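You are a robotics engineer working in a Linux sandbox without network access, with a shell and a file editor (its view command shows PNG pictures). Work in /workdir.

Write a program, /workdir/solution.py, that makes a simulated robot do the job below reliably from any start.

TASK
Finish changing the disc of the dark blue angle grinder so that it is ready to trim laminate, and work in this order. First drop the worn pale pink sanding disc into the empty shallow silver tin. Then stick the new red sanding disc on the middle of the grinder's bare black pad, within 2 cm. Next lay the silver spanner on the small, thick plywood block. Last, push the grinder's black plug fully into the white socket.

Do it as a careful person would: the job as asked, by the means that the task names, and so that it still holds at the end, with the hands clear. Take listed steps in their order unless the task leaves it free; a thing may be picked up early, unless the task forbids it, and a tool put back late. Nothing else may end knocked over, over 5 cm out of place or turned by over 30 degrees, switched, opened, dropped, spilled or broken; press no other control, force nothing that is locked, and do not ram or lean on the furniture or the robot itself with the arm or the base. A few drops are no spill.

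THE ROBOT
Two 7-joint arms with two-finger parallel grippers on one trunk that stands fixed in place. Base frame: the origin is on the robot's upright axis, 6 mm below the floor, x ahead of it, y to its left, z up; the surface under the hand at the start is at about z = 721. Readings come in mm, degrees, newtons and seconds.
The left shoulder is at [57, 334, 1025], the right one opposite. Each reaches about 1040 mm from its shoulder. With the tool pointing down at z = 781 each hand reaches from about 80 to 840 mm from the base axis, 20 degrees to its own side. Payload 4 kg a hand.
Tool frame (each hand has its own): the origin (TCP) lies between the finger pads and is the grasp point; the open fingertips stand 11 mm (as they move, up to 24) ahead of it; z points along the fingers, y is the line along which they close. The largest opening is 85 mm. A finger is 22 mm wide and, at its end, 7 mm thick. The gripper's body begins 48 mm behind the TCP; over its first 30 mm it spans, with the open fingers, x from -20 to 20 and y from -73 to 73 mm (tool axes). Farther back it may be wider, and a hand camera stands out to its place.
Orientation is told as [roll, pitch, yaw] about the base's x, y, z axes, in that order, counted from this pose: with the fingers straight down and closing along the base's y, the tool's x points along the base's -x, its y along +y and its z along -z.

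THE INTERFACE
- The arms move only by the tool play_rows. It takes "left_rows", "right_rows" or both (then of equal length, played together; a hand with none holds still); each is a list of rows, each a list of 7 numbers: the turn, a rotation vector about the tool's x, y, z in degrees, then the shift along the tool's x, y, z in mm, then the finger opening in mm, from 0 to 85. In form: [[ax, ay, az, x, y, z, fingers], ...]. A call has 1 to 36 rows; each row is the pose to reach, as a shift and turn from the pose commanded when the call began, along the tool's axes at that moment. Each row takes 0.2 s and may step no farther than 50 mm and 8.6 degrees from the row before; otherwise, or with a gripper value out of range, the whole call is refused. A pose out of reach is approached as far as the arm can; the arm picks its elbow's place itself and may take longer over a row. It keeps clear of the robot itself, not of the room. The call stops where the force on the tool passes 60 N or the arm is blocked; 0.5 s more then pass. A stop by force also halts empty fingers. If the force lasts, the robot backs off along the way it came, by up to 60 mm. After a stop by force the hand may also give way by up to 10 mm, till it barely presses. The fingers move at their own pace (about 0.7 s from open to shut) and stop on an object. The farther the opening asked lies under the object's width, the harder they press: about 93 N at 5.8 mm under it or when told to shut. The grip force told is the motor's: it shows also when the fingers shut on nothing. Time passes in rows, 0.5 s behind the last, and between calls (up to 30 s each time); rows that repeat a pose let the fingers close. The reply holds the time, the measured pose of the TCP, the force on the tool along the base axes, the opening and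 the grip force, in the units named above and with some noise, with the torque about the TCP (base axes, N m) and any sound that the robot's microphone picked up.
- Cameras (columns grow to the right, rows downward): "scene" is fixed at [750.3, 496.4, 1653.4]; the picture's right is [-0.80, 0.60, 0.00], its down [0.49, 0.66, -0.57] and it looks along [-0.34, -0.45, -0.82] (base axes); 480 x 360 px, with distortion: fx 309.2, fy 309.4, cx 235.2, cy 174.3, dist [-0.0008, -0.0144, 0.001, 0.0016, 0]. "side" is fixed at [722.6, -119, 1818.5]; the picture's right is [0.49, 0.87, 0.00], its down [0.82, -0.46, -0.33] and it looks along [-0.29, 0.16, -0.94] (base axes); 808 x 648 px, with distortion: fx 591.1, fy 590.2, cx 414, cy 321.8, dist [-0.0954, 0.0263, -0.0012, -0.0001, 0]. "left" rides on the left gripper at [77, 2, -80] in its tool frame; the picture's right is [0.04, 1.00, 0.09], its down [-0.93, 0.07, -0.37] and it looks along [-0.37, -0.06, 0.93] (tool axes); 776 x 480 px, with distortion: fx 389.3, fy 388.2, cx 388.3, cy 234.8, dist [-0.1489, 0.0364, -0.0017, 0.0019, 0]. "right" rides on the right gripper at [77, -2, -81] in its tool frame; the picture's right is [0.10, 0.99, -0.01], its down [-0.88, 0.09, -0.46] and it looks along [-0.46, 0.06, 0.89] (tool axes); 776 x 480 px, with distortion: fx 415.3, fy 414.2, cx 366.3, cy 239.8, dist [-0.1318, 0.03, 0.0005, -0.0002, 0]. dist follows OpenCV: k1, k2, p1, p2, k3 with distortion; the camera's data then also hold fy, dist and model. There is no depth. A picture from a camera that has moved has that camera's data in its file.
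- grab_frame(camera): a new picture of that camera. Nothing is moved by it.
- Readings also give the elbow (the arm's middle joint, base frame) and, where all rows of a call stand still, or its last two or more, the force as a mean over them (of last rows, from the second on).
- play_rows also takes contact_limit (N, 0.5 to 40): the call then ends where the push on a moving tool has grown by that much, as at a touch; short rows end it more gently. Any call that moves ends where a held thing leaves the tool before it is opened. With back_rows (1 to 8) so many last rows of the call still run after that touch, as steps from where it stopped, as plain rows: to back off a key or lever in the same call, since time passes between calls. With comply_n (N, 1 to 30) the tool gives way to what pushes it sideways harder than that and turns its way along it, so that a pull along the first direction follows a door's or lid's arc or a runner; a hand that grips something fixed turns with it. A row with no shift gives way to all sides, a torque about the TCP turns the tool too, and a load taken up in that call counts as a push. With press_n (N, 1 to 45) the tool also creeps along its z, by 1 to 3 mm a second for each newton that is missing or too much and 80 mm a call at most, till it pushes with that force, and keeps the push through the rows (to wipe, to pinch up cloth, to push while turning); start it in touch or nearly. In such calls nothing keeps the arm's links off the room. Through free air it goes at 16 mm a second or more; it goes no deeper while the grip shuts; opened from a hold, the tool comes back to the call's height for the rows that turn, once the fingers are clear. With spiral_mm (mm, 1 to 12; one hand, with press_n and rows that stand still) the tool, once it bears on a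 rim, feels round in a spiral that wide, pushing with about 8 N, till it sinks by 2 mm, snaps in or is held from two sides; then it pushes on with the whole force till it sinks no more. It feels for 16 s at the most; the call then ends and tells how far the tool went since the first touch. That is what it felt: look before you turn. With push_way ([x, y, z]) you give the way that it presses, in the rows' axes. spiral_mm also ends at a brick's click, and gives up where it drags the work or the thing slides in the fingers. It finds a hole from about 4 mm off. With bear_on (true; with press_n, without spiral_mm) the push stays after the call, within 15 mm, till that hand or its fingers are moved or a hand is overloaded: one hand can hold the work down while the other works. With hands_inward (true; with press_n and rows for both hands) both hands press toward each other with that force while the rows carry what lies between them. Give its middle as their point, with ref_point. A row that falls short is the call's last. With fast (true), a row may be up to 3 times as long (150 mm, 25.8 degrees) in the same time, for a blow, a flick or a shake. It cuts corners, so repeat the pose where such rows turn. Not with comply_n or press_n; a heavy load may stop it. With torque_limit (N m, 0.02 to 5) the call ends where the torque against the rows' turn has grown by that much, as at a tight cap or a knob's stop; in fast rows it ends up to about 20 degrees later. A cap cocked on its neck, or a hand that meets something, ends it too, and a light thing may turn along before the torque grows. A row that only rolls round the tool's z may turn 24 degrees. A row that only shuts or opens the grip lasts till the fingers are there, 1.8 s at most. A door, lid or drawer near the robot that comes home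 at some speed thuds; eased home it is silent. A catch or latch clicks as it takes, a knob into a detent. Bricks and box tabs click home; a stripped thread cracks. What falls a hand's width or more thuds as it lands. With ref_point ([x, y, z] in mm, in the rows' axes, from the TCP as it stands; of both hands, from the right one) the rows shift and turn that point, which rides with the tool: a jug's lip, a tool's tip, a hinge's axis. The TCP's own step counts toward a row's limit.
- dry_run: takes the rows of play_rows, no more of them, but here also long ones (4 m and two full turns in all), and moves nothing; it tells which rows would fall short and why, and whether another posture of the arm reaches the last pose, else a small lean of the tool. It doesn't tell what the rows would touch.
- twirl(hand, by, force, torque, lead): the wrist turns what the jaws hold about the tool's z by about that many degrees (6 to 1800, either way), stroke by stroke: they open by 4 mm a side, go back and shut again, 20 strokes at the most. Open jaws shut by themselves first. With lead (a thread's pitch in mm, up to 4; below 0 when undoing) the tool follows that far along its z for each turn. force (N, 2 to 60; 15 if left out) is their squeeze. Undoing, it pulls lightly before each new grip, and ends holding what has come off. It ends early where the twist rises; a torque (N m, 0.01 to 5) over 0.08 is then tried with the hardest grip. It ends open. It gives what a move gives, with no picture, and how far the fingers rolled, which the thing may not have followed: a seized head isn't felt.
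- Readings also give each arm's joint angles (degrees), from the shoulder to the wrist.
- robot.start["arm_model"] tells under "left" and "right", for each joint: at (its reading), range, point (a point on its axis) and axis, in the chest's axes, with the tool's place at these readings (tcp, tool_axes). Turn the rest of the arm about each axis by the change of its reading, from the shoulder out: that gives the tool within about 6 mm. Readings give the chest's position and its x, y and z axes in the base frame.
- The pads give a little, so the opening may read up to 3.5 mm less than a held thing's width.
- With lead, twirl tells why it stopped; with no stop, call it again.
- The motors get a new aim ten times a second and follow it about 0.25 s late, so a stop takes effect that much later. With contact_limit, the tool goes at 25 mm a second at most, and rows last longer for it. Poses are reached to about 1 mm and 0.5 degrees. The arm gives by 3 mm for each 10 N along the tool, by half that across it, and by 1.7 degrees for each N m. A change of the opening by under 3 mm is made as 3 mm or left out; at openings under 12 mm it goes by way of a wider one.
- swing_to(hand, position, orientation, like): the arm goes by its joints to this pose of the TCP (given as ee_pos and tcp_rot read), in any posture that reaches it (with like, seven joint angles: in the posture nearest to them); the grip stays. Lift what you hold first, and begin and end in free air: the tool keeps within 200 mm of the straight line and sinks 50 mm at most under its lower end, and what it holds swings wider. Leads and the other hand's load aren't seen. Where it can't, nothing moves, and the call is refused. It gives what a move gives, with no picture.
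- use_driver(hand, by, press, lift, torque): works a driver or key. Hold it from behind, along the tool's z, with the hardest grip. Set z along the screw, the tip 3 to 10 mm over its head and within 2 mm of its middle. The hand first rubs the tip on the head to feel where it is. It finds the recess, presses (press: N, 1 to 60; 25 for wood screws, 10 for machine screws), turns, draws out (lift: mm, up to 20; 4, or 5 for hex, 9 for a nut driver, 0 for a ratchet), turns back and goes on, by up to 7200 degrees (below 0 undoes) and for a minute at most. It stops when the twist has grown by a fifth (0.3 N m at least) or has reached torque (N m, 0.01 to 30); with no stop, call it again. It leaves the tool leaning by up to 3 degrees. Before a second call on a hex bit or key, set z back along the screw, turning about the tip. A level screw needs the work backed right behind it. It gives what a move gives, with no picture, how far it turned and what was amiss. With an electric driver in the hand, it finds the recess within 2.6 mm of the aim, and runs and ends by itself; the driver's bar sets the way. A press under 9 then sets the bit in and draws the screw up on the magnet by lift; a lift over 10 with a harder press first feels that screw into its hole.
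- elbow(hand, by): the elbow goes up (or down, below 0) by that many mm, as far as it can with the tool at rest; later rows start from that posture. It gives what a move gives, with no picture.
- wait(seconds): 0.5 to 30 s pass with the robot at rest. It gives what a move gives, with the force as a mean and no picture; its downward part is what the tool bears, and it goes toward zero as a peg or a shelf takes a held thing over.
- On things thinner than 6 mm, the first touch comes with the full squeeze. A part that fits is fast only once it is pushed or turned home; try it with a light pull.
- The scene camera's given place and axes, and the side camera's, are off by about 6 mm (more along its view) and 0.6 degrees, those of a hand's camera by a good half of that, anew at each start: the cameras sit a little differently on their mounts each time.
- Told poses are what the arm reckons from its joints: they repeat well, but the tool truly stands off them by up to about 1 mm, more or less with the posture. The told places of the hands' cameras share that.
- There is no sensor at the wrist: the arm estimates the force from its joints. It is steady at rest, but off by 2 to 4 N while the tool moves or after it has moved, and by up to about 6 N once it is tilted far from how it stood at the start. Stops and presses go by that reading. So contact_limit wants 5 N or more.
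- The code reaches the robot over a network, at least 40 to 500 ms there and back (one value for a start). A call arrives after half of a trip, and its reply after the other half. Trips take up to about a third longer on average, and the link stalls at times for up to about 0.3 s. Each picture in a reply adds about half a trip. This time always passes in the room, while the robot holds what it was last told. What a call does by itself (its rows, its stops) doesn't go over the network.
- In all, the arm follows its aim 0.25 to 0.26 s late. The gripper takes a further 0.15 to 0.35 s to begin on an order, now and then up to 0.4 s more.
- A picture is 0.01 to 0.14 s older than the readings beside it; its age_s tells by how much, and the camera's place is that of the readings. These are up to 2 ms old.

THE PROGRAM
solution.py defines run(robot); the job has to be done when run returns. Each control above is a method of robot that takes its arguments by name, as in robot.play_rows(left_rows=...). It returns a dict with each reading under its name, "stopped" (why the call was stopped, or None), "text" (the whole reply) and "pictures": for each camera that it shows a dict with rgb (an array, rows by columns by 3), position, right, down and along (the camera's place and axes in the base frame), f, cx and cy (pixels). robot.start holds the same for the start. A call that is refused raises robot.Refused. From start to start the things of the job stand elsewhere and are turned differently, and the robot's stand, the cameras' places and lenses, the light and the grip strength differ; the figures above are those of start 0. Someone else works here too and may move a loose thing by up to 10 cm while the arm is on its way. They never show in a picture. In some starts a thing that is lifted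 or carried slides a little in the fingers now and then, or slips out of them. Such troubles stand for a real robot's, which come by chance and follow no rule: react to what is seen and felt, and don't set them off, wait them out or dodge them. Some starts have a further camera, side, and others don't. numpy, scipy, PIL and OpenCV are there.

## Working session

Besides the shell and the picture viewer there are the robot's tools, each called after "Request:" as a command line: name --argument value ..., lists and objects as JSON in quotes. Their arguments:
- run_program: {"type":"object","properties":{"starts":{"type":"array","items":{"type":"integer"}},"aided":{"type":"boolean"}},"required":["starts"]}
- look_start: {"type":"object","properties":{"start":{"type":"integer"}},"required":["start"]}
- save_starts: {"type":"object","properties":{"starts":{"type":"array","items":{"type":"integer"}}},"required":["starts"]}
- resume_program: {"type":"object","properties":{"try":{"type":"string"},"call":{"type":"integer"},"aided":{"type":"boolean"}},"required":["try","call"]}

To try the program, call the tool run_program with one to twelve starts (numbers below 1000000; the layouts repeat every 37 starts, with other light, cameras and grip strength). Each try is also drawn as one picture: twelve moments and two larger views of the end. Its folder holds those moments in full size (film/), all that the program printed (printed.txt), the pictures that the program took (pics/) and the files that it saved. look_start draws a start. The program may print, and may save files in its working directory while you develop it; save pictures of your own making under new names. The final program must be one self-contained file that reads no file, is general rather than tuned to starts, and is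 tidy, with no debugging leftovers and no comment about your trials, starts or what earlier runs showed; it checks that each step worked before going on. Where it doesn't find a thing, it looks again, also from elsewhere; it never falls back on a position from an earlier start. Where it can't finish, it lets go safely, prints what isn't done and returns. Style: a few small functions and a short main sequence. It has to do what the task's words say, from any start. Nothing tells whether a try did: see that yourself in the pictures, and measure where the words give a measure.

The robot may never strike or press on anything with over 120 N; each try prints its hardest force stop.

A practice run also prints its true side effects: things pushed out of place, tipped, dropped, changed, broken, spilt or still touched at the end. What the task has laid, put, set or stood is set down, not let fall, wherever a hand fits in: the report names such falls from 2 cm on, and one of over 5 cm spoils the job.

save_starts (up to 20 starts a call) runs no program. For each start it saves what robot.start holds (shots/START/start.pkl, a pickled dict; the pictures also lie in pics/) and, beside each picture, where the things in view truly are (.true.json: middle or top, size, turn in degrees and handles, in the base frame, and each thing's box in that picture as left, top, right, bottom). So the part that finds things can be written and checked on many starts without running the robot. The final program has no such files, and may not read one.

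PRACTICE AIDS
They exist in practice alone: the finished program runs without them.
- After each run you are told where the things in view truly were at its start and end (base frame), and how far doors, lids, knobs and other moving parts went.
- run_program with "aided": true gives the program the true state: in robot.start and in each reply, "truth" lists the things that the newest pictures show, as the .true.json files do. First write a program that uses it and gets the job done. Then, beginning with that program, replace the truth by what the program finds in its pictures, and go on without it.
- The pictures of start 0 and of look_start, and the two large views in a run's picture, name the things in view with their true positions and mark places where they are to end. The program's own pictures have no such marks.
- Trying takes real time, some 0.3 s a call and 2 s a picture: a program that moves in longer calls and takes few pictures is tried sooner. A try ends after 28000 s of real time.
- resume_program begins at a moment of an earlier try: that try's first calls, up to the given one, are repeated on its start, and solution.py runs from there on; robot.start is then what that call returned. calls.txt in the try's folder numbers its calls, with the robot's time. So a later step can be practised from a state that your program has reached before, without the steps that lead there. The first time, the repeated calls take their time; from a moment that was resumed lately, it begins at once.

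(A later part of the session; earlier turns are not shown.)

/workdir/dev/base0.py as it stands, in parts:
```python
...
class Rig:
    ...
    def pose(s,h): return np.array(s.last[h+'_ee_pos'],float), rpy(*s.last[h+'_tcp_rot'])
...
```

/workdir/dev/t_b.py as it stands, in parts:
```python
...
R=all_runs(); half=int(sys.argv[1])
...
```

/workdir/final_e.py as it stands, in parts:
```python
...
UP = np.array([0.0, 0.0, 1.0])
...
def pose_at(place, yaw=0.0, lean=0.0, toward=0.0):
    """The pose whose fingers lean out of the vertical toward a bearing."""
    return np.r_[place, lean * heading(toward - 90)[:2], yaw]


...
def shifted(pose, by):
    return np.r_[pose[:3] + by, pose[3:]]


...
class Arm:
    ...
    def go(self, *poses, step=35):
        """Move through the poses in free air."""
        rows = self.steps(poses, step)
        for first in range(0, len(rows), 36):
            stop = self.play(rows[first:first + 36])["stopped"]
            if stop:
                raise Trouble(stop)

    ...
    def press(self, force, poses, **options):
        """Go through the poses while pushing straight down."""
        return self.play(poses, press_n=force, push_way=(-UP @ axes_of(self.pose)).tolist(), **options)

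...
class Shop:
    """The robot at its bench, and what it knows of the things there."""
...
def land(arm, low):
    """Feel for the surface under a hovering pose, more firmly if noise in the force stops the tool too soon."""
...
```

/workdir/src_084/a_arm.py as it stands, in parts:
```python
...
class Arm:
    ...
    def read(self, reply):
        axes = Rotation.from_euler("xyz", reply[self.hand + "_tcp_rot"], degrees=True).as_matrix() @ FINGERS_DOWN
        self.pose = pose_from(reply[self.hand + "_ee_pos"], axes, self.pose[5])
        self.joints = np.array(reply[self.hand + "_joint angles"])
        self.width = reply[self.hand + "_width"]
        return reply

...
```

```bash
cd /workdir && cat src/a_arm.py src/e_shop.py
```

```text
"""Change the grinder's disc, lay the spanner on the block and plug the grinder in.

Things are found by their outlines and colours in the hand cameras' pictures, moves are
planned round what was found, and each step is checked by another look.
"""
import contextlib
import copy
import itertools
from collections import namedtuple
from dataclasses import dataclass

import cv2
import numpy as np
from scipy import ndimage, optimize
from scipy.spatial.transform import Rotation

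UP = np.array([0.0, 0.0, 1.0])
FINGERS_DOWN = np.diag([-1.0, 1.0, -1.0])
WIDE = 85.0     # largest opening of the fingers, mm
TIP = 24.0      # nearly shut fingertips stand this far ahead of the TCP
ELBOW_OUT = [-30, 28, -75, 85, 28, 90, 135]
AMPLE = 1500    # a budget that allows for awkward routes
BLOCKED = 1e4   # the cost of a route that cannot be taken
TRANSIT = 4     # so many legs of a route lead to above its goal


class Trouble(Exception):
    """A step did not work."""


class NoWay(Trouble):
    """An arm cannot get where it should."""


class Unseen(Trouble):
    """The pictures do not show a thing."""


# ---------------------------------------------------------------- geometry
# A pose is [x, y, z, lean_x, lean_y, yaw]: the tool points down, is turned by
# yaw about the vertical and then leaned by a level rotation vector (degrees).

def unit(v):
    return v / np.linalg.norm(v, axis=-1, keepdims=True)


def heading(angle):
    angle = np.radians(angle)
    return np.stack([np.cos(angle), np.sin(angle), 0 * angle], -1)


def bearing(v):
    return np.degrees(np.arctan2(v[1], v[0]))


def wrap(angle, period=360):
    return (angle + period / 2) % period - period / 2


def turn(vector):
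    return Rotation.from_rotvec(vector, degrees=True).as_matrix()


def turn_of(matrix):
    return Rotation.from_matrix(matrix).as_rotvec(degrees=True)


def axes_of(pose):
    return turn(pose[..., 3:] * [1, 1, 0]) @ turn(pose[..., 3:] * UP) @ FINGERS_DOWN


def pose_at(place, yaw=0.0, lean=0.0, toward=0.0):
    """The pose whose fingers lean out of the vertical toward a bearing."""
    return np.r_[place, lean * heading(toward - 90)[:2], yaw]


def pose_from(place, axes, near_yaw):
    pose = pose_at(place, 0, np.degrees(np.arccos(np.clip(-axes[2, 2], -1, 1))), bearing(axes[:, 2]))
    yaw = bearing(turn(pose[3:]).T @ axes[:, 1]) - 90
    return np.r_[pose[:5], near_yaw + wrap(yaw - near_yaw)]


def shifted(pose, by):
    return np.r_[pose[:3] + by, pose[3:]]


def at_height(pose, z):
    return np.r_[pose[:2], z, pose[3:]]


def by_point(pose, point=TIP * UP):
    """The pose that has a point of the tool, such as its fingertips, where this one has the TCP."""
    return shifted(pose, -axes_of(pose) @ point)


def gaps(points, posts):
    """Distances from points to posts, which are upright cylinders [x, y, foot, top, radius]."""
    points, (x, y, foot, top, radius) = np.float32(points), np.float32(posts).T
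    aside = np.sqrt((points[..., :1] - x) ** 2 + (points[..., 1:2] - y) ** 2) - radius
    above = np.maximum(points[..., 2:] - top, foot - points[..., 2:])
    return np.sqrt(aside.clip(0) ** 2 + above.clip(0) ** 2) + np.maximum(aside, above).clip(None, 0)


# -------------------------------------------------------------------- arms

class Arm:
    """One arm: its readings, its moves and a model that foresees them."""

    def __init__(self, robot, hand):
        self.robot, self.hand = robot, hand
        self.side = 1 if hand == "left" else -1
        model = robot.start["arm_model"][hand]
        chest, origin = np.array(robot.start["chest axes"]), np.array(robot.start["chest position"])
        self.zero, self.limits = np.array(model["at"]), np.array(model["range"]).T
        self.pivots, self.hinges = model["point"] @ chest + origin, unit(model["axis"] @ chest)
        self.zero_tcp, self.zero_axes = model["tcp"] @ chest + origin, turn(turn_of((model["tool_axes"] @ chest).T))
        self.pose, self.opening = np.zeros(6), WIDE
        self.haven = None       # the last pose in free air
        self.load = None        # the thing held, in the tool's frame
        self.taken_at = None    # the pose in which it was gripped
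        self.taken_from = WIDE  # the opening from which the fingers shut on it
        self.camera_error = np.zeros(6)
        self.read(robot.start)

    def read(self, reply):
        axes = Rotation.from_euler("xyz", reply[self.hand + "_tcp_rot"], degrees=True).as_matrix() @ FINGERS_DOWN
        self.pose = pose_from(reply[self.hand + "_ee_pos"], axes, self.pose[5])
        self.joints = np.array(reply[self.hand + "_joint angles"])
        self.width = reply[self.hand + "_width"]
        return reply

    def play(self, poses, **options):
        poses, axes = np.array(poses), axes_of(self.pose)
        rows = np.c_[turn_of(axes.T @ axes_of(poses)), (poses[:, :3] - self.pose[:3]) @ axes,
                     np.full(len(poses), self.opening)]
        reply = self.robot.play_rows(**{self.hand + "_rows": rows.tolist()}, **options)
        self.pose = (self.pose + poses[-1]) / 2
        return self.read(reply)

    def steps(self, poses, step):
        rows = [self.pose]
        for pose in poses:
            way = pose - rows[-1]
            count = max(np.linalg.norm(way[:3]) / step, (np.linalg.norm(way[3:5]) + abs(way[5])) / 8)
            rows += list(np.linspace(rows[-1], pose, int(count) + 2)[1:])
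        return rows[1:]

    def go(self, *poses, step=35):
        """Move through the poses in free air."""
        rows = self.steps(poses, step)
        for first in range(0, len(rows), 36):
            stop = self.play(rows[first:first + 36])["stopped"]
            if stop:
                raise Trouble(stop)

    def grip(self, opening):
        self.opening = opening
        self.play([self.pose] * 3)

    def touch(self, pose, force=6):
        """Creep toward a pose till the tool meets something; tell whether it did."""
        step = max(2, np.linalg.norm((pose - self.pose)[:3]) / 35)
        return bool(self.play(self.steps([pose], step), contact_limit=force)["stopped"])

    def press(self, force, poses, **options):
        """Go through the poses while pushing straight down."""
        return self.play(poses, press_n=force, push_way=(-UP @ axes_of(self.pose)).tolist(), **options)

    def forward(self, joints):
        """Tool places and axes, and the joints' points and axes, for rows of joint angles."""
        axes, shift, points, hinges = np.tile(np.eye(3), (len(joints), 1, 1)), 0, [], []
        for angle, pivot, hinge in zip((joints - self.zero).T, self.pivots, self.hinges):
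            points.append(axes @ pivot + shift)
            hinges.append(axes @ hinge)
            axes = axes @ turn(angle[:, None] * hinge)
            shift = points[-1] - axes @ pivot
        return axes @ self.zero_tcp + shift, axes @ self.zero_axes, np.stack(points, 1), np.stack(hinges, 1)

    def follow(self, joints, poses):
        """The least change of the joints that reaches the nearby poses, and what is left over."""
        goal = axes_of(poses)
        for _ in range(3):
            place, axes, points, hinges = self.forward(joints)
            miss = np.c_[(poses[:, :3] - place) / 300, np.radians(turn_of(goal @ axes.mT))]
            rates = np.concatenate([np.cross(hinges, place[:, None] - points) / 300, hinges], 2)
            change = rates @ np.linalg.solve(rates.mT @ rates + 1e-3 * np.eye(6), miss[..., None])
            joints = np.clip(joints + np.degrees(change[..., 0]).clip(-20, 20), *self.limits)
        return joints, points, 300 * np.linalg.norm(miss, axis=1)

    def balls(self, poses, points, loaded=False):
        """Hand, camera, forearm and load as balls: their centres at each pose, and their radii."""
        jaw = self.width / 2
        half = np.array([[6, jaw + 3, 18, 6], [-6, jaw + 3, 18, 6], [0, jaw + 6, -5, 12], [0, jaw + 16, -30, 16],
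                         [0, 45 + jaw / 4, -62 - jaw / 4, 20], [0, 8, -95, 40], [-40, 8, -97, 22], [55, 25, -150, 30]])
        middle = [[0, 0, -145, 46], [0, 0, -200, 48], [0, 0, -255, 48], [77, 0, -90, 28]]
        balls = np.r_[half, half * [1, -1, 1, 1], middle]
        if loaded and self.load:
            balls = np.r_[balls, np.insert(self.load.outline()[0][::4], 3, 6, axis=1)]
        forearm = np.linspace(points[:, 5], points[:, 3], 4, axis=1)
        return (np.concatenate([poses[:, None, :3] + balls[:, :3] @ axes_of(poses).mT, forearm], 1),
                np.r_[balls[:, 3], [55] * 4])

    def posts(self):
        centres, radii = self.balls(self.pose[None], self.forward(self.joints[None])[2])
        return np.c_[centres[0, :, :2], centres[0, :, 2] - radii, centres[0, :, 2] + radii, radii].tolist()

    def rate(self, routes, posts, skip=0):
        """What it costs to follow each route, but for its first legs: more near posts and the joints' limits,
        BLOCKED beyond them. An upper arm that comes upright costs too, since the shoulder may flip there."""
        joints, last = np.tile(self.joints, (len(routes), 1)), self.pose
        gap = play = slant = np.inf
        for leg, goal in enumerate(routes.swapaxes(0, 1)):
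            count = int(np.abs((goal - last) / [35, 35, 35, 10, 10, 15]).max()) + 2
            for poses in np.linspace(last, goal, count):
                joints, points, miss = self.follow(joints, poses)
                if leg < skip:
                    continue
                centres, radii = self.balls(poses, points, leg <= TRANSIT)
                at_start = (20 - np.abs(poses - self.pose).max(1) / 3).clip(0) * (leg < TRANSIT)
                nearest = (gaps(centres, posts) - radii[:, None]).min(1)
                gap = np.minimum(gap, nearest + at_start[:, None] - 10 * (leg < TRANSIT))
                room = np.c_[joints - self.limits[0], self.limits[1] - joints, joints[:, 3] - 8]
                play, slant = np.minimum(play, room.min(1) - miss + at_start), np.minimum(slant, np.abs(joints[:, 1]))
            last = goal
        cost = ((20 - gap).clip(0) ** 2).sum(1) / 6 + 3 * (12 - play).clip(0) + 5 * (10 - slant).clip(0)
        self.debug = gap, play  # log
        return cost + BLOCKED * ((gap.min(1) < -3) | (play < (-5 if skip else 0.5)))

    def transits(self, goal, heights, lanes=(580, 500, 440, 380), turns=([0, 0], [0, 1], [1, 1])):
        """Ways to get above a goal: straight, or along a lane across the bench, turning before, on or after it."""
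        for z in heights:
            start, end = (at_height(pose, max(pose[2], z)) for pose in (self.pose, goal))
            yield [start, start, end, end]
            for x, lean, yaws in itertools.product(lanes, (1, 0), turns):
                lane = np.array([start, end]) * [0, 1, 1, lean, lean, 1] + [x, 0, 0, 0, 0, 0]
                lane[:, 5] = lane[yaws, 5]
                yield [start, *lane, end]

    def best_route(self, poses, posts, heights):
        """The cheapest way to the poses. While that is awkward, the corners of the best few are varied."""
        routes = np.array([[*transit, *poses] for transit in self.transits(poses[0], heights)])
        chance = np.random.default_rng(0)
        for spread in (1, 0.7, 0.4, 0):
            legs = np.diff(np.insert(routes[:, :TRANSIT + 1], 0, self.pose, axis=1), axis=1)
            detours = np.linalg.norm(legs, axis=2).sum(1) - np.linalg.norm(poses[0] - self.pose)
            costs = self.rate(routes, posts) + detours / 40
            routes = routes[np.tile(costs.argsort()[:8], 12)]
            if costs.min() < 100 * spread ** 3:
                break
            routes[8:, 1:3] = chance.normal(routes[8:, 1:3], np.multiply(spread, [60, 110, 40, 10, 10, 25]))
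            routes[8:, 1:3, :3] = routes[8:, 1:3, :3].clip([350, -550, heights[0]], [850, 550, 1200])
        self.note = "gap %.0f (%d) play %.0f" % (self.debug[0][costs.argmin()].min(), self.debug[0][costs.argmin()].argmin(), self.debug[1][costs.argmin()]) + "*" * int(spread < 1)  # log
        return routes[0], costs.min()

    def choose(self, options, posts, bench, budget):
        """Of options (cost, poses) the cheapest that can be done within the budget: the way to it, and its poses."""
        options = list(options)
        if not options:
            raise NoWay("there is no hold for the fingers")
        costs, goals = map(np.array, zip(*options))
        drafts = np.array([[*transit, *poses] for poses in goals
                           for transit in self.transits(poses[0], [0], lanes=[540], turns=[[0, 1]])])
        hopes = costs + self.rate(drafts, posts, TRANSIT).reshape(len(goals), -1).min(1)
        best, least = None, budget
        while hopes.min() < least:
            index = hopes.argmin()
            route, cost = self.best_route(goals[index], posts, (bench + 100, bench + 180, bench + 270, 1130))
            if costs[index] + cost < least:
                best, least = route, costs[index] + cost
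                note = self.note  # log
            hopes += 20 + 40 * (np.abs(goals[:, 0, 5] - goals[index, 0, 5]) < 15)
            hopes[index] = BLOCKED
        if best is None:
            raise NoWay(f"the {self.hand} arm has no free way there")
        log("choose", self.hand, best[TRANSIT].round(), "cost %.0f" % least, note)
        return np.split(best, [TRANSIT])

    def unwind(self, *poses):
        """Swing into the posture with the elbow up and out, at the first of the poses that allows it."""
        for pose in poses:
            angles = Rotation.from_matrix(axes_of(pose) @ FINGERS_DOWN).as_euler("xyz", degrees=True)
            with contextlib.suppress(self.robot.Refused):
                reply = self.robot.swing_to(hand=self.hand, position=pose[:3].tolist(), orientation=angles.tolist(),
                                            like=ELBOW_OUT)
                self.pose = pose
                return self.read(reply)


# ----------------------------------------------------------- the workplace

class Shop:
    """The robot at its bench, and what it knows of the things there."""

    # x, y, yaw and forward lean of the left hand; the leaning views tell how deep the camera sits on its mount
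    OVERVIEW = [(440, 380, 10, 0), (440, 200, 0, 0), (370, 60, 0, 0), (470, 60, 80, 0), (560, 120, 110, 22),
                (670, 230, 180, 35), (620, 350, 250, 25), (480, 440, 275, 0), (400, 500, 30, 0)]
    AREA = (570, -30), (310, 620)

    def __init__(self, robot):
        self.robot, self.things, self.stands = robot, {}, {}
        self.left, self.right = self.arms = Arm(robot, "left"), Arm(robot, "right")
        self.bench = self.scale = self.views = None
        self.snags = []             # the tins that the cord runs round
        self.spanner_budget = 90    # small at first: a push is better than an awkward hold

    def other(self, arm):
        return self.right if arm is self.left else self.left

    def look(self, arm):
        return View(arm, self.robot.grab_frame(camera=arm.hand)["pictures"][arm.hand])

    def overview(self, z=1140):
        """Views from high above each free arm's half of the bench; the arms begin and end parked."""
        views = []
        for arm, (x, y, yaw, lean) in itertools.product(self.arms, self.OVERVIEW):
            if not arm.load:
                arm.go(pose_at([x, arm.side * y, z + lean], arm.side * yaw, lean))
                views.append(self.look(arm))
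        return views

    def survey(self):
        """Find the bench and all on it; for what is not seen at first, look again from higher up."""
        for arm in self.arms:
            arm.go(at_height(arm.pose, max(arm.pose[2], 1100)))
            arm.unwind(pose_at([430, arm.side * 280, 1120]))
            arm.go(pose_at([450, arm.side * 450, 1140], arm.side * 30))
        views = self.overview()
        try:
            self.take_stock(views)
        except Unseen:
            self.take_stock(views + self.overview(1200))

    def take_stock(self, views):
        self.bench = calibrate(views, self.arms)
        for kind in (PAD, GRINDER, WORN, NEW, TIN, TUB, BOTTLE, BLOCK, SOCKET, SPANNER, PLUG):
            area = (self.things[PAD].place, (220, 220)) if kind is GRINDER else self.AREA
            heights = self.bench + kind.height + 7.0 * np.arange(-(kind.height // 60), kind.height // 60 + 1)
            self.locate(kind, views, *area, heights, self.scale if kind in (PLUG, SPANNER, GRINDER) else None)
            self.scale = self.things[PAD].scale
        views = self.unhidden(PLUG, views)
        self.snags = [stand for stand in self.stands.values() if cord_runs_round(stand, views, self.bench)]
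        log("snags", len(self.snags))

    def unhidden(self, kind, views):
        """The views without the parts where tall things would hide this kind."""
        tall = [self.posts_of(other)[0] for other in self.things
                if other is not kind and (other.height > 50 or other is BOTTLE)]
        tall += [stand.post(self.bench) for stand in self.stands.values()]
        return [view.without(tall) for view in views] if kind.height < 30 else views

    def locate(self, kind, views, centre, reach, heights, scale):
        thing = self.things[kind] = find(kind, self.unhidden(kind, views), centre, reach, heights, scale)
        if kind in (WORN, NEW) and abs(thing.place[2] - self.bench - kind.height) < 15:
            if not any(gaps(thing.place, [under.post()]) < 8 for under in (self.things[PAD], *self.stands.values())):
                self.stands[kind] = find_stand(thing, views)
                log("stand", self.stands[kind].place.round())
        return thing

    def posts_of(self, kind):
        """The room that a thing takes up."""
        thing, pad, foot, size = self.things[kind], self.things[PAD], self.bench, self.scale
        if kind is BOTTLE:
            return [[*thing.place[:2], foot, foot + 280 * size, 46 * size],
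                    [*thing.place[:2], foot + 240 * size, foot + 285 * size, 72 * size]]
        if kind is GRINDER:
            way = size * unit((thing.place - pad.place)[:2])
            return [[*pad.place[:2] + way * along, foot, foot + 70 * size, 36 * size] for along in (70, 125, 180, 235)]
        if kind is PAD:
            carcass = [*pad.place[:2] + np.multiply(size, [-10, 290]), foot, foot + 160 * size, 195 * size]
            return [pad.post(foot), carcass]
        if kind in (BLOCK, SOCKET):
            length, width, _ = thing.scale * kind.outline[:, :3].max(0) - 20
            spots = [thing.place + thing.axes @ [x * length, y * width, 0] for x in (-1, 0, 1) for y in (-1, 1)]
            return [[x, y, foot, top, 23] for x, y, top in spots]
        if kind in (SPANNER, PLUG):
            return []
        return [thing.post(thing.place[2] if kind in (WORN, NEW) else foot)]

    def obstacles(self, arm, *but):
        """Posts for the bench, the robot's beam, trunk and shoulders, the other arm and the things."""
        posts = [[0, 0, 0, self.bench, 2000], [-1870, 0, 0, 741, 2000], [0, 0, 0, 2000, 50],
                 [57, 334, 0, 1090, 55], [57, -334, 0, 1090, 55]]
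        posts += [stand.post(self.bench) for stand in self.stands.values()]
        for kind in self.things:
            if kind not in (*but, arm.load and arm.load.kind):
                posts += self.posts_of(kind)
        return posts + self.other(arm).posts()

    def travel(self, arm, options, but=(), budget=AMPLE):
        """Go to the first pose of the best option; give its poses."""
        transit, poses = arm.choose(options, self.obstacles(arm, *but), self.bench, budget)
        arm.haven = None
        arm.go(*transit, poses[0])
        arm.haven = poses[0]
        return poses

    def park(self, arm):
        """Take an arm out of the way, and back to its usual posture."""
        poses = [pose_at([420, arm.side * 480, 1140], arm.side * yaw) for yaw in (70, 130, 190, 10, 250, -50, 310)]
        if np.abs(arm.pose - poses[0]).max() > 50:
            self.travel(arm, [(abs(pose[5] - poses[0][5]), [pose]) for pose in poses])
            if not arm.load and (np.abs(arm.joints - ELBOW_OUT)[1:] > [40, 40, 90, 90, 90, 180]).any():
                arm.unwind(*poses[:4])

    def look_at(self, arm, target, way, earlier):
        """A view of the target along about this bearing, unlike the earlier views and with nothing in between."""
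        def options():
            for yaw, slant, (far, swing) in itertools.product(arm.side * np.arange(-60, 301, 20), (32, 17, 47),
                                                              [(290, 0), (370, 0), (490, 0), (290, -45), (290, 45)]):
                sight = axes_of(pose_at(target, 0, slant, yaw + swing))[:, 2]
                hidden = (gaps(target - np.linspace(70, far, 12)[:, None] * sight, posts).min(1) < 20).sum()
                alike = sum(max(0, 0.5 - np.linalg.norm(sight - unit(target - view.place))) for view in earlier)
                cost = abs(wrap(yaw + swing - way)) / 2 + abs(yaw - arm.pose[5]) / 40 + abs(slant - 32) + abs(swing) / 2
                pose = pose_at(target - far * sight, yaw, slant - 27 - abs(swing) / 5 + 12 * bool(arm.load), yaw)
                yield cost + (far - 290) / 5 + 25 * hidden + 250 * alike, [by_point(pose, [77, 0, -80])]

        if not arm.load and arm.opening < WIDE:
            arm.grip(WIDE)
        posts = self.obstacles(arm)
        self.travel(arm, options())
        return self.look(arm)

    def look_round(self, arm, target, turns):
        self.views, ways = [], bearing(target - arm.pivots[1]) + arm.side * np.array(turns)
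        for way in sorted(ways, reverse=bool(arm.pose[5] > ways.mean())):
            self.views.append(self.look_at(arm, target, way, self.views))

    def whereabouts(self, arm, kind, heights, scale):
        """Where a thing may be: in its last place, else at the best matches around that in views from high above."""
        last = self.things[kind].place
        yield last
        self.park(arm)
        matches = search(kind, self.unhidden(kind, self.overview()), last, (200, 200), heights, scale)
        yield from (match.place for match in matches if match.support > 0.05)

    def inspect(self, arm, kind):
        """Find a thing anew, in close views from several sides."""
        levels = {WORN: range(2, 140, 9), NEW: range(2, 140, 9), SPANNER: (4, 21), PLUG: (18, 30, 42, 58)}
        heights = self.bench + self.scale * np.array(levels.get(kind, [kind.height]))
        scale = self.scale if kind is SPANNER else self.things[kind].scale
        for place in self.whereabouts(arm, kind, heights, scale):
            with contextlib.suppress(Unseen):
                for _ in range(3):
                    self.look_round(arm, place, (0, 90, 180, 270) if kind is PLUG else (0, 70, 140))
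                    thing = self.locate(kind, self.views, place, (130, 130), heights, scale)
                    if np.linalg.norm((thing.place - place)[:2]) < 50:
                        return thing
                    place = thing.place
        raise Unseen(f"the {kind.name} is not to be found")

    def recheck(self, arm, kind):
        """A thing as it is now, if the latest close views show that it has been moved."""
        return self.things[kind] if has_stayed(self.things[kind], self.views) else self.inspect(arm, kind)

    def approach(self, arm, kind, plan, opening=0, budget=AMPLE):
        """Go to where plan(thing) begins, till a look from there shows that the thing has stayed in its place."""
        moved = np.inf
        for _ in range(4):
            thing = self.things[kind]
            if not arm.load:
                arm.grip(opening)
            poses = self.travel(arm, plan(thing), [] if arm.load else [kind], budget)
            if has_stayed(thing, [self.look(arm)]) or moved < 5:
                return poses
            moved = apart(self.inspect(arm, kind), thing)
        raise Trouble(f"the {kind.name} does not stay in its place")
```

```bash
cd /workdir && cat > solution.py <<'E'
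def run(robot):
    print(robot.start["left_ee_pos"], robot.start["left_tcp_rot"], robot.start["left_width"])
    for cam in ("left", "scene", "side"):
        r = robot.grab_frame(camera=cam)
        for t in r.get("truth") or []:
            if any(w in t["name"] for w in ("lock", "pad", "angle", "coarse")):
                print(cam, t)
E
```

```text
(no output)
```

Request:
resume_program --try "085_start209" --call 107 --aided true

```text
start 209: the program ran to its end; ended at 237 s after 3 calls; force stops 0; side effects: none; picture: runs/086_start209/film.png
truly, at the start (base frame, mm): used sanding disc middle [495.0, -133.0, 921.0], turned 89.0 degrees; shallow tin middle [733.0, -150.0, 823.0], turned 5.0 degrees; new coarse disc middle [491.0, 73.0, 870.0], turned 89.0 degrees; grinder pad face top [694.0, 379.0, 902.0], turned 89.0 degrees; spanner middle [734.0, 49.0, 800.0], turned -60.0 degrees; plywood block middle [410.0, 222.0, 805.0], turned 160.0 degrees; grinder plug middle [414.0, -182.0, 819.0], turned -177.0 degrees; socket middle [336.0, -451.0, 831.0], turned 89.0 degrees; glue spreader middle [622.0, 193.0, 1083.0], turned 96.0 degrees; wood stain tin middle [518.0, -128.0, 858.0], turned 89.0 degrees; cut-off glue bottle middle [622.0, 193.0, 939.0], turned 71.0 degrees; small wax polish tin middle [491.0, 73.0, 833.0], turned 89.0 degrees; claw hammer middle [518.0, -457.0, 813.0], turned 95.0 degrees; amber screw tub middle [652.0, -283.0, 838.0], turned 34.0 degrees; grinder cord middle [342.0, 310.0, 801.0]; laminate chip middle [620.0, -343.0, 797.0], turned -149.0 degrees
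truly, at the end (base frame, mm): used sanding disc middle [726.0, -151.0, 801.0], turned 119.0 degrees; shallow tin middle [733.0, -150.0, 823.0], turned 5.0 degrees; new coarse disc middle [695.0, 381.0, 903.0], turned 38.0 degrees; grinder pad face top [694.0, 379.0, 902.0], turned 89.0 degrees; spanner middle [734.0, 49.0, 800.0], turned -60.0 degrees; plywood block middle [410.0, 222.0, 805.0], turned 160.0 degrees; grinder plug middle [414.0, -182.0, 819.0], turned -177.0 degrees; socket middle [336.0, -451.0, 831.0], turned 89.0 degrees; grinder pad middle [694.0, 379.0, 896.0], turned to -0.0 degrees (shut 0.0, open 360.0); glue spreader middle [622.0, 193.0, 1083.0], turned 96.0 degrees; angle grinder middle [567.0, 382.0, 835.0], turned -1.0 degrees; grinder switch middle [590.0, 346.0, 828.0], slid to 0.0 (shut 0.0, open 12.0); cut-off glue bottle middle [622.0, 193.0, 939.0], turned 71.0 degrees; flat file middle [636.0, 459.0, 799.0], turned 171.0 degrees; laminate chip middle [763.0, 291.0, 797.0], turned 138.0 degrees; laminate chip middle [744.0, 208.0, 797.0], turned -121.0 degrees
truly, parts that move: grinder switch slides from 0 (shut) to 12 (open) mm: 0 at the start, 0 to 0 on the way, 0 at the end; grinder pad turns from 0 (shut) to 360 (open) degrees: 0 at the start, 0 to 0 on the way, -0 at the end
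[693.5, 380.6, 1015.9] [0.3, 0.1, 60.2] 0.0
left {'name': 'new coarse disc', 'centre': [695.0, 381.0, 903.0], 'size': [105.0, 105.0, 1.0], 'yaw': 38.0, 'tilt': 0, 'foot_top_z': [902.0, 904.0]}
left {'name': 'grinder pad face', 'top': [694.0, 379.0, 902.0], 'size': [110.0, 110.0], 'yaw': 89.0}
left {'name': 'plywood block', 'centre': [410.0, 222.0, 805.0], 'size': [140.0, 100.0, 18.0], 'yaw': 160.0, 'tilt': 0, 'foot_top_z': [796.0, 814.0]}
left {'name': 'grinder pad', 'centre': [694.0, 379.0, 896.0], 'moves': 'turns', 'axis': [0.0, 0.0, 1.0], 'pivot': [694.0, 379.0, 893.0], 'now': -0.0, 'shut_open': [0.0, 360.0]}
left {'name': 'angle grinder', 'centre': [567.0, 382.0, 835.0], 'size': [323.0, 66.0, 77.0], 'yaw': -1.0, 'tilt': 180, 'foot_top_z': [796.0, 873.0]}
scene {'name': 'new coarse disc', 'centre': [695.0, 381.0, 903.0], 'size': [105.0, 105.0, 1.0], 'yaw': 38.0, 'tilt': 0, 'foot_top_z': [902.0, 904.0]}
scene {'name': 'grinder pad face', 'top': [694.0, 379.0, 902.0], 'size': [110.0, 110.0], 'yaw': 89.0}
scene {'name': 'plywood block', 'centre': [410.0, 222.0, 805.0], 'size': [140.0, 100.0, 18.0], 'yaw': 160.0, 'tilt': 0, 'foot_top_z': [796.0, 814.0]}
scene {'name': 'grinder pad', 'centre': [694.0, 379.0, 896.0], 'moves': 'turns', 'axis': [0.0, 0.0, 1.0], 'pivot': [694.0, 379.0, 893.0], 'now': -0.0, 'shut_open': [0.0, 360.0]}
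scene {'name': 'angle grinder', 'centre': [567.0, 382.0, 835.0], 'size': [323.0, 66.0, 77.0], 'yaw': -1.0, 'tilt': 180, 'foot_top_z': [796.0, 873.0]}
side {'name': 'new coarse disc', 'centre': [695.0, 381.0, 903.0], 'size': [105.0, 105.0, 1.0], 'yaw': 38.0, 'tilt': 0, 'foot_top_z': [902.0, 904.0]}
side {'name': 'grinder pad face', 'top': [694.0, 379.0, 902.0], 'size': [110.0, 110.0], 'yaw': 89.0}
side {'name': 'plywood block', 'centre': [410.0, 222.0, 805.0], 'size': [140.0, 100.0, 18.0], 'yaw': 160.0, 'tilt': 0, 'foot_top_z': [796.0, 814.0]}
side {'name': 'grinder pad', 'centre': [694.0, 379.0, 896.0], 'moves': 'turns', 'axis': [0.0, 0.0, 1.0], 'pivot': [694.0, 379.0, 893.0], 'now': -0.0, 'shut_open': [0.0, 360.0]}
side {'name': 'angle grinder', 'centre': [567.0, 382.0, 835.0], 'size': [323.0, 66.0, 77.0], 'yaw': -1.0, 'tilt': 180, 'foot_top_z': [796.0, 873.0]}
```

```bash
cd /workdir && cat > solution.py <<'E'
def run(robot):
    print(robot.start["left_ee_pos"], robot.start["left_tcp_rot"], robot.start["left_ft_force"])
    print(robot.start["text"][:600])
    r = robot.grab_frame(camera="scene")
    for t in r.get("truth") or []:
        if any(w in t["name"] for w in ("spindle", "face", "angle")):
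            print(t)
E
```

```text
(no output)
```

Request:
resume_program --try "085_start209" --call 111 --aided true

```text
start 209: the program ran to its end; ended at 251 s after 1 calls; force stops 0; side effects: disc coarse is still touched; picture: runs/087_start209/film.png
truly, at the start (base frame, mm): used sanding disc middle [495.0, -133.0, 921.0], turned 89.0 degrees; shallow tin middle [733.0, -150.0, 823.0], turned 5.0 degrees; new coarse disc middle [491.0, 73.0, 870.0], turned 89.0 degrees; grinder pad face top [694.0, 379.0, 902.0], turned 89.0 degrees; spanner middle [734.0, 49.0, 800.0], turned -60.0 degrees; plywood block middle [410.0, 222.0, 805.0], turned 160.0 degrees; grinder plug middle [414.0, -182.0, 819.0], turned -177.0 degrees; socket middle [336.0, -451.0, 831.0], turned 89.0 degrees; glue spreader middle [622.0, 193.0, 1083.0], turned 96.0 degrees; wood stain tin middle [518.0, -128.0, 858.0], turned 89.0 degrees; cut-off glue bottle middle [622.0, 193.0, 939.0], turned 71.0 degrees; small wax polish tin middle [491.0, 73.0, 833.0], turned 89.0 degrees; claw hammer middle [518.0, -457.0, 813.0], turned 95.0 degrees; amber screw tub middle [652.0, -283.0, 838.0], turned 34.0 degrees; grinder cord middle [342.0, 310.0, 801.0]; laminate chip middle [620.0, -343.0, 797.0], turned -149.0 degrees
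truly, at the end (base frame, mm): used sanding disc middle [726.0, -151.0, 801.0], turned 119.0 degrees; shallow tin middle [733.0, -150.0, 823.0], turned 5.0 degrees; new coarse disc middle [705.0, 381.0, 898.0], turned 38.0 degrees; grinder pad face top [704.0, 379.0, 897.0], turned 88.0 degrees; spanner middle [734.0, 49.0, 800.0], turned -60.0 degrees; plywood block middle [410.0, 222.0, 805.0], turned 160.0 degrees; grinder plug middle [414.0, -182.0, 819.0], turned -177.0 degrees; socket middle [336.0, -451.0, 831.0], turned 89.0 degrees; grinder pad middle [704.0, 379.0, 890.0], turned to -0.2 degrees (shut 0.0, open 360.0); angle grinder middle [571.0, 382.0, 842.0], turned -2.0 degrees; grinder switch middle [594.0, 346.0, 833.0], slid to 0.0 (shut 0.0, open 12.0); laminate chip middle [763.0, 291.0, 797.0], turned 138.0 degrees; flat file middle [636.0, 459.0, 799.0], turned 171.0 degrees; cut-off glue bottle middle [622.0, 193.0, 939.0], turned 71.0 degrees; laminate chip middle [744.0, 208.0, 797.0], turned -121.0 degrees; glue spreader middle [622.0, 193.0, 1083.0], turned 96.0 degrees
truly, parts that move: grinder pad turns from 0 (shut) to 360 (open) degrees: -0 at the start, -0.2 to -0 on the way, -0.2 at the end; grinder switch slides from 0 (shut) to 12 (open) mm: 0 at the start, 0 to 0 on the way, 0 at the end
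[703.6, 380.4, 922.4] [-2.3, -1.0, 59.9] [6.2, 1.8, 33.3]
time_s: 250.7
left_ee_pos: [703.6, 380.4, 922.4]
left_tcp_rot: [-2.3, -1.0, 59.9]
left_ft_force: [6.2, 1.8, 33.3]
left_mean force: [2.18, 1.23, 23.42]
left_ft_torque: [-0.52, -0.03, 0.12]
left_width: 0.0
left_grasp_force: 37.2
left_joint angles: [-6.2, 50.6, -3.5, 50.7, 2.4, 76.3, 123.6]
left_elbow: [383.0, 370.0, 1292.1]
right_ee_pos: [420.1, -480.3, 1141.0]
right_tcp_rot: [-0.2, -0.2, -70.0]
right_ft_force: [0.0, -0.5, 0.2]
right_mean force: [0.03, -0.45, 0.13]
right_ft_torque: [0.14, -0.06, 0.06]
right_width: 85.2
right_grasp_force: 0.1
right_joint angles: [-66.6, 20.7, -66.2, 75.9, 19.2, 9
{'name': 'grinder pad face', 'top': [704.0, 379.0, 897.0], 'size': [110.0, 110.0], 'yaw': 88.0}
{'name': 'angle grinder', 'centre': [571.0, 382.0, 842.0], 'size': [323.0, 66.0, 77.0], 'yaw': -2.0, 'tilt': 174, 'foot_top_z': [788.0, 896.0]}
```

```bash
cd /workdir && cp final_e.py solution.py; for d in runs/0[5-8]*; do l=$(grep -a -m1 "pressed" $d/printed.txt 2>/dev/null); o=$(grep -a "on pad" $d/printed.txt | tail -1); c=$(grep -a -m1 "centred" $d/printed.txt); [ -n "$l" ] && echo "$(basename $d) | $l | $o | $c"; done | sed 's/  */ /g' | cut -c1-130 | tail -75
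```

```text
(no output)
```

```bash
cd /workdir && python3 - <<'E'
import cv2,numpy as np
a=cv2.imread('runs/087_start209/film.png'); print(a.shape)
import glob
print(glob.glob('runs/087_start209/*/*'))
E
grep -n "GRINDER" src/*.py
```

```text
(1000, 1280, 3)
['runs/087_start209/film/08_251s.png', 'runs/087_start209/film/07_251s.png', 'runs/087_start209/film/11_251s.png', 'runs/087_start209/film/06_251s.png', 'runs/087_start209/film/01_233s.png', 'runs/087_start209/film/00_233s.png', 'runs/087_start209/film/02_247s.png', 'runs/087_start209/film/10_251s.png', 'runs/087_start209/film/09_251s.png', 'runs/087_start209/film/03_247s.png', 'runs/087_start209/film/04_247s.png', 'runs/087_start209/film/05_247s.png', 'runs/087_start209/pics/139_scene.png', 'runs/087_start209/pics/139_scene.json']
src/c_find.py:49:GRINDER = Kind("grinder", 40, oblong(170, 58), 180, 22, (-1, -0.07, -0.1), (0.6, 0.12, 0.12), 0)
src/e_shop.py:49:        for kind in (PAD, GRINDER, WORN, NEW, TIN, TUB, BOTTLE, BLOCK, SOCKET, SPANNER, PLUG):
src/e_shop.py:50:            area = (self.things[PAD].place, (220, 220)) if kind is GRINDER else self.AREA
src/e_shop.py:52:            self.locate(kind, views, *area, heights, self.scale if kind in (PLUG, SPANNER, GRINDER) else None)
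src/e_shop.py:79:        if kind is GRINDER:
```

```bash
cd /workdir && ls runs/074_start171; cat dev/logging.txt | head -40; grep -a -r -l "pressed" runs --include=*.txt | wc -l; grep -a -r "pressed" runs --include=*.txt | sed 's/  */ /g' | cut -c1-100 | sort | tail -70
```

```text
calls.txt
film
film.png
log.txt
meta.pkl
pics
printed.txt
solution.py


import pickle, time
_LOG=open('log.txt','w'); _SHOTS=[]; _T={'t':0}; _TRUTH={}
np.set_printoptions(suppress=True,linewidth=200)
def log(*a):
    print('%5.0f c%d p%d'%(_T['t'],_T.get('n',0),len(_SHOTS)),*a,file=_LOG,flush=True)
    if a[0]=='TROUBLE': print(' '.join(map(str,a[1:]))[:110])
_look=Shop.look
def _look2(self,arm):
    r=self.robot.grab_frame(camera=arm.hand); p=r['pictures'][arm.hand]; _T['n']=_T.get('n',0)+1
    for t in r.get('truth') or []:
        o=_TRUTH.get(t['name']); _TRUTH[t['name']]=t
        if o and 'centre' in t and t['name'] not in('grinder cord','laminate chip') and np.abs(np.subtract(t['centre'],o['centre'])).max()>2:
            log('   truth',t['name'],o['centre'],'->',t['centre'],'yaw',t.get('yaw'),'tilt',t.get('tilt'))
    for a in self.arms:
        if a.load: log('   load',a.load.from_tool(a.pose).place.round(1),'w',a.width)
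    _SHOTS.append(dict({k:v for k,v in p.items() if k!='rgb'},hand=arm.hand,pose=arm.pose.copy(),width=arm.width,err=arm.camera_error,truth=dict(_TRUTH),
        arms={a.hand:(a.pose.copy(),a.width,a.load and tuple(a.load[1:]),a.load and a.load.kind.name,a.joints,getattr(a,'taken_at',None),a.opening) for a in self.arms},bench=self.bench,stands={k.name:tuple(t[1:]) for k,t in self.stands.items()},things={k.name:tuple(t[1:]) for k,t in self.things.items()}))
    pickle.dump(_SHOTS,open('meta.pkl','wb'))
    return View(arm,p)
Shop.look=_look2
_read=Arm.read
def _read2(self,reply):
    _read(self,reply); _T['t']=reply['time_s']; _T['n']=_T.get('n',-2)+1
    if reply.get('stopped') or reply.get('heard') or (self.load and abs(self.width-_T.get('w',0))>.25):
        log('   .',self.hand,self.pose.round(1),'w',self.width,'F',reply[self.hand+'_ft_force'],reply.get('heard') or '',(reply.get('stopped') or '')[:150])
    _T['w']=self.width
    return reply
_grasp=grasp
def grasp(arm,*a):
    try: _grasp(arm,*a)
    finally: log('   grasp',arm.pose.round(1),'w',arm.width)
Arm.read=_read2
77
runs/029_start74/log.txt: 235 c109 p35 pressed [ 9.25690039 1.09909331 -21.01120494 0.40003981 -1.39
runs/029_start75/log.txt: 303 c111 p35 pressed [ 9.14304179 0.18422386 -21.79520901 -0.51715809 -1.8
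runs/029_start76/log.txt: 362 c161 p50 pressed [ 11.13665941 -3.81136386 -23.86830855 -0.88659772 -2
runs/029_start78/log.txt: 284 c113 p35 pressed [ 8.75910769 0.358764 -21.78509285 0.12643145 -1.8290
runs/029_start80/log.txt: 344 c149 p44 pressed [ 9.4881757 -0.97343934 -20.68035135 -0.10104578 -2.2
runs/029_start81/log.txt: 341 c126 p38 pressed [ 9.14179232 0.96943755 -23.91273041 0.52407335 -2.07
runs/029_start82/log.txt: 251 c110 p35 pressed [ 8.9826593 0.15131017 -23.28150155 0.29839545 -2.350
runs/029_start84/log.txt: 257 c111 p35 pressed [ 9.51353694 -0.28777048 -23.4917009 -0.37083447 -1.8
runs/029_start86/log.txt: 294 c122 p38 pressed [ 8.92935076 0.89413038 -21.57112343 0.10262926 -1.49
runs/029_start87/log.txt: 249 c111 p35 pressed [ 8.95064308 0.4011795 -20.28808037 0.30306532 -2.502
runs/029_start88/log.txt: 284 c111 p35 pressed [ 9.57641313 1.06057824 -22.81699186 -0.20281821 -1.5
runs/034_start75/log.txt: 309 c112 p35 pressed [ 9.54559195 0.6490073 -24.56167634 0.65215211 -2.159
runs/034_start76/log.txt: 274 c122 p38 pressed [ 9.26104028 -0.08549501 -21.2078869 0. -1.6 -0. ]
runs/034_start77/log.txt: 241 c110 p35 pressed [ 7.61530708 -0.05692145 -26.57063017 0.04715999 -2.1
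runs/034_start89/log.txt: 267 c112 p35 pressed [ 9.26636301 0.59381228 -20.67040603 0.20455377 -1.29
runs/034_start90/log.txt: 237 c109 p35 pressed [ 8.63931823 0.89572067 -22.40989727 0.77990548 -1.74
runs/034_start91/log.txt: 298 c121 p38 pressed [ 9.27075071 -0.36898298 -22.43980131 0.36427076 -2.0
runs/034_start92/log.txt: 276 c123 p38 pressed [ 9.05229349 0.09754092 -26.67390628 -0.77597284 -2.3
runs/034_start93/log.txt: 256 c111 p35 pressed [ 8.73435335 -0.37328402 -22.39926663 0.26152993 -2.4
runs/034_start94/log.txt: 373 c157 p56 pressed [ 9.32646056 0.57457674 -22.4157038 0.45096923 -1.991
runs/034_start95/log.txt: 244 c109 p35 pressed [ 9.19221877 -0.17531363 -21.26952067 0.90720713 -1.7
runs/034_start98/log.txt: 284 c111 p35 pressed [ 4.8386372 -0.44703221 -20.59590697 0.20490558 -1.39
runs/034_start99/log.txt: 297 c111 p35 pressed [ 8.7238589 -1.46970608 -24.09366009 -0.66164383 -2.6
runs/038_start100/log.txt: 292 c112 p35 pressed [ 7.74926302 0.23324255 -22.76791758 0.76725581 -2.3
runs/038_start101/log.txt: 289 c121 p38 pressed [ 8.9672932 -1.30357632 -22.09090284 0.96669668 -1.8
runs/038_start102/log.txt: 288 c110 p35 pressed [ 9.41422651 -0.21135572 -24.07033867 0.30718226 -2.
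runs/038_start103/log.txt: 264 c113 p35 pressed [ 7.88747575 0.23515237 -22.18022234 0.78343703 -1.9
runs/038_start104/log.txt: 293 c112 p35 pressed [ 9.21532339 -0.99245205 -21.52302828 -0.22786703 -2
runs/038_start105/log.txt: 260 c111 p35 pressed [ 9.68396849 -1.048819 -23.116291 0.20401786 -1.9591
runs/038_start106/log.txt: 267 c109 p35 pressed [ 9.16875801 0.39412747 -21.87667019 0.19791993 -1.2
runs/038_start107/log.txt: 278 c111 p35 pressed [ 9.462258 -0.76823417 -22.40987329 0.09670206 -1.90
runs/038_start108/log.txt: 296 c111 p35 pressed [ 7.79938105 -1.10473996 -22.23218927 -0.39742714 -1
runs/038_start109/log.txt: 286 c111 p35 pressed [ 9.6178984 -0.72834811 -21.75520232 0.54870352 -2.5
runs/038_start110/log.txt: 273 c111 p35 pressed [ 8.62701654 0.06137768 -23.13147654 0.37305572 -1.8
runs/038_start135/log.txt: 244 c110 p35 pressed [ 3.94021886 -0.09829987 -21.05586499 0.20455377 -1.
runs/051_start111/log.txt: 257 c109 p35 pressed [ 8.84977808 0.67359314 -19.87316579 0.5927214 -1.40
runs/051_start112/log.txt: 277 c111 p35 pressed [ 11.11378378 0.46944769 -21.82757134 0.67655863 -2.
runs/051_start113/log.txt: 272 c113 p35 pressed [ 9.35790388 1.2611271 -22.70306366 -0.31168681 -1.5
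runs/051_start114/log.txt: 370 c155 p56 pressed [ 7.80939375 -0.00250143 -22.37313148 -0.05342541 -2
runs/051_start115/log.txt: 273 c111 p35 pressed [ 8.76298094 -0.00550026 -22.2306432 0.29741803 -2.0
runs/051_start116/log.txt: 268 c111 p35 pressed [ 9.59410806 0.99221214 -21.77107723 -0.21331712 -2.
runs/051_start117/log.txt: 275 c111 p35 pressed [ 9.53929699 -0.64414252 -21.68889907 0.13048147 -2.
runs/051_start118/log.txt: 357 c136 p41 pressed [ 7.99864508 0.87223698 -25.17744392 0.29908294 -2.2
runs/051_start119/log.txt: 340 c123 p38 pressed [ 9.15449222 0.47178654 -23.57621619 0.4353565 -2.38
runs/051_start120/log.txt: 312 c123 p38 pressed [ 8.70990058 0.48489512 -21.59139271 0.00733035 -1.3
runs/051_start121/log.txt: 306 c124 p38 pressed [ 9.35329453 0.73578539 -25.08030006 0.68341617 -2.2
runs/051_start122/log.txt: 263 c109 p35 pressed [ 8.80027027 0.55373062 -24.1356393 0.68341617 -2.21
runs/054_start123/log.txt: 244 c110 p35 pressed [ 9.40392384 0.36066593 -22.88488539 0.20892771 -1.6
runs/054_start127/log.txt: 271 c109 p35 pressed [ 9.27487943 0.97307908 -20.90054399 0.20490558 -1.3
runs/054_start134/log.txt: 299 c110 p35 pressed [ 9.06052191 0.36930752 -24.22374902 0.99968339 -2.2
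runs/064_start144/log.txt: 279 c110 p35 pressed [ 9.54318559 -0.98314162 -22.31869487 0.31689452 -2.
runs/064_start145/log.txt: 287 c111 p35 pressed [ 9.20170505 -1.24746802 -21.91416653 0.39768642 -2.
runs/064_start146/log.txt: 245 c112 p35 pressed [ 9.38560638 -0.287356 -22.40244272 0.43670047 -2.39
runs/073_start122/log.txt: 255 c109 p35 pressed [ 10.10744215 2.84113695 -24.89331241 0.66582247 -2.
runs/073_start145/log.txt: 303 c113 p35 pressed [ 9.25366187 -1.01018586 -21.27874892 -0.29690733 -1
runs/073_start181/log.txt: 274 c121 p38 pressed [ 9.18471474 -0.78466083 -21.77903089 -0.20631483 -1
runs/074_start160/log.txt: 245 c110 p35 pressed [ 9.27570606 0.36873803 -24.23558614 0.81061723 -1.6
runs/074_start161/log.txt: 252 c111 p35 pressed [ 8.66103583 0.41583099 -23.45134293 0.60628748 -2.5
runs/074_start162/log.txt: 255 c109 p35 pressed [ 9.51161681 0.05837089 -21.08427294 0.83006351 -1.8
runs/074_start163/log.txt: 283 c112 p35 pressed [ 9.27141011 0.31013304 -21.8885655 0.09320046 -1.30
runs/074_start164/log.txt: 247 c109 p35 pressed [ 9.4546812 0.55713294 -21.31373678 -0.50953239 -1.6
runs/074_start165/log.txt: 248 c110 p35 pressed [ 8.45150029 0.58410405 -22.71508391 0.40800934 -2.1
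runs/074_start166/log.txt: 256 c112 p35 pressed [ 9.2288329 0.24257099 -24.95271359 -0.50692573 -2.8
runs/074_start167/log.txt: 249 c110 p35 pressed [ 8.03699273 -1.5807404 -22.92969194 0.47316856 -2.8
runs/074_start168/log.txt: 251 c109 p35 pressed [ 9.33728832 0.21706184 -23.68526008 0.36368849 -2.5
runs/074_start169/log.txt: 257 c109 p35 pressed [ 9.36117591 0.73975969 -22.70600149 0.39759578 -1.4
runs/074_start170/log.txt: 263 c112 p35 pressed [ 7.83296073 0.85358981 -22.17871794 0.0346652 -2.33
runs/074_start171/log.txt: 306 c121 p38 pressed [ 9.08467813 0.60860401 -23.62311569 0.61038856 -2.1
runs/077_start171/log.txt: 520 c18 p1 pressed [ 0.1 0.6 -17.6 -0.1 -0.3 -0.1]
runs/080_start188/log.txt: 249 c111 p35 pressed [ 8.5 0. -22.6 0.3 -2.4 0.2]
```

```bash
cd /workdir && grep -a -r -l -i "spindle" . 2>/dev/null | head -30; grep -a -r -l -i "lock button" . 2>/dev/null | head
```

```text
./runs/087_start209/solution.py
```

```bash
cd /workdir && cp final_e.py solution.py && cat >> solution.py <<'E'


def run(robot):
    shop = Shop(robot); L, R = shop.arms
    L.opening = 0
    def show(tag):
        r = robot.grab_frame(camera="right")
        for t in r.get("truth") or []:
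            if "lock" in t["name"].replace("block", "") or "angle" in t["name"]:
                print(tag, L.pose.round(1), t)
    R.go(pose_at([480, -400, 1140], -270), pose_at([700, -150, 1140], -270), pose_at([750, 40, 1020], -270, 45, 90), pose_at([750, 130, 870], -270, 45, 90))
    show("before")
    low = shifted(L.pose, -72 * UP)
    land(L, low); show("landed")
    L.go(shifted(L.pose, 1.5 * UP))
    for f in (6, 10, 15, 20, 35):
        r = L.press(f, [L.pose] * 10); show("%d %s" % (f, r["left_ft_force"]))
    L.go(shifted(low, 72 * UP)); show("after")
E
```

```text
(no output)
```

Request:
resume_program --try "085_start209" --call 107 --aided true

```text
start 209: the program crashed; ended at 244 s after 2 calls; force stops 0; side effects: none; picture: runs/088_start209/film.png
truly, at the start (base frame, mm): used sanding disc middle [495.0, -133.0, 921.0], turned 89.0 degrees; shallow tin middle [733.0, -150.0, 823.0], turned 5.0 degrees; new coarse disc middle [491.0, 73.0, 870.0], turned 89.0 degrees; grinder pad face top [694.0, 379.0, 902.0], turned 89.0 degrees; spanner middle [734.0, 49.0, 800.0], turned -60.0 degrees; plywood block middle [410.0, 222.0, 805.0], turned 160.0 degrees; grinder plug middle [414.0, -182.0, 819.0], turned -177.0 degrees; socket middle [336.0, -451.0, 831.0], turned 89.0 degrees; glue spreader middle [622.0, 193.0, 1083.0], turned 96.0 degrees; wood stain tin middle [518.0, -128.0, 858.0], turned 89.0 degrees; cut-off glue bottle middle [622.0, 193.0, 939.0], turned 71.0 degrees; small wax polish tin middle [491.0, 73.0, 833.0], turned 89.0 degrees; claw hammer middle [518.0, -457.0, 813.0], turned 95.0 degrees; amber screw tub middle [652.0, -283.0, 838.0], turned 34.0 degrees; grinder cord middle [342.0, 310.0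, 801.0]; laminate chip middle [620.0, -343.0, 797.0], turned -149.0 degrees
truly, at the end (base frame, mm): used sanding disc middle [726.0, -151.0, 801.0], turned 119.0 degrees; shallow tin middle [733.0, -150.0, 823.0], turned 5.0 degrees; new coarse disc middle [695.0, 381.0, 903.0], turned 38.0 degrees; grinder pad face top [694.0, 379.0, 902.0], turned 89.0 degrees; spanner middle [734.0, 49.0, 800.0], turned -60.0 degrees; plywood block middle [410.0, 222.0, 805.0], turned 160.0 degrees; grinder plug middle [414.0, -182.0, 819.0], turned -177.0 degrees; socket middle [336.0, -451.0, 831.0], turned 89.0 degrees; grinder pad middle [694.0, 379.0, 896.0], turned to -0.0 degrees (shut 0.0, open 360.0); glue spreader middle [622.0, 193.0, 1083.0], turned 96.0 degrees; angle grinder middle [567.0, 382.0, 835.0], turned -1.0 degrees; grinder switch middle [590.0, 346.0, 828.0], slid to 0.0 (shut 0.0, open 12.0); cut-off glue bottle middle [622.0, 193.0, 939.0], turned 71.0 degrees; flat file middle [636.0, 459.0, 799.0], turned 171.0 degrees; laminate chip middle [763.0, 291.0, 797.0], turned 138.0 degrees; laminate chip middle [744.0, 208.0, 797.0], turned -121.0 degrees
truly, parts that move: grinder pad turns from 0 (shut) to 360 (open) degrees: -0 at the start, -0 to -0 on the way, -0 at the end; grinder switch slides from 0 (shut) to 12 (open) mm: 0 at the start, 0 to 0 on the way, 0 at the end
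Traceback (most recent call last):
  File "solution.py", line 1321, in run
    R.go(pose_at([480, -400, 1140], -270), pose_at([700, -150, 1140], -270), pose_at([750, 40, 1020], -270, 45, 90), pose_at([750, 130, 870], -270, 45, 90))
    ~~~~^^^^^^^^^^^^^^^^^^^^^^^^^^^^^^^^^^^^^^^^^^^^^^^^^^^^^^^^^^^^^^^^^^^^^^^^^^^^^^^^^^^^^^^^^^^^^^^^^^^^^^^^^^^^^^^^^^^^^^^^^^^^^^^^^^^^^^^^^^^^^^^^^^^^
  File "solution.py", line 152, in go
    stop = self.play(rows[first:first + 36])["stopped"]
           ~~~~~~~~~^^^^^^^^^^^^^^^^^^^^^^^^
  File "solution.py", line 136, in play
    reply = self.robot.play_rows(**{self.hand + "_rows": rows.tolist()}, **options)
Refused: row 1 steps farther than a row can; nothing moved
```

```bash
cd /workdir && python3 - <<'E'
s=open('solution.py').read()
a=s.index("    R.go(pose_at([480, -400, 1140], -270)"); b=s.index("\n",a)
s=s[:a]+"""    for p in (pose_at([520, -300, 1140], -200), pose_at([700, -50, 1100], -200, 40, 60), pose_at([770, 80, 1000], -200, 75, 70), pose_at([780, 110, 880], -200, 78, 70)):
        R.go(p); print(R.pose.round())"""+s[b:]
open('solution.py','w').write(s)
E
```

```text
(no output)
```

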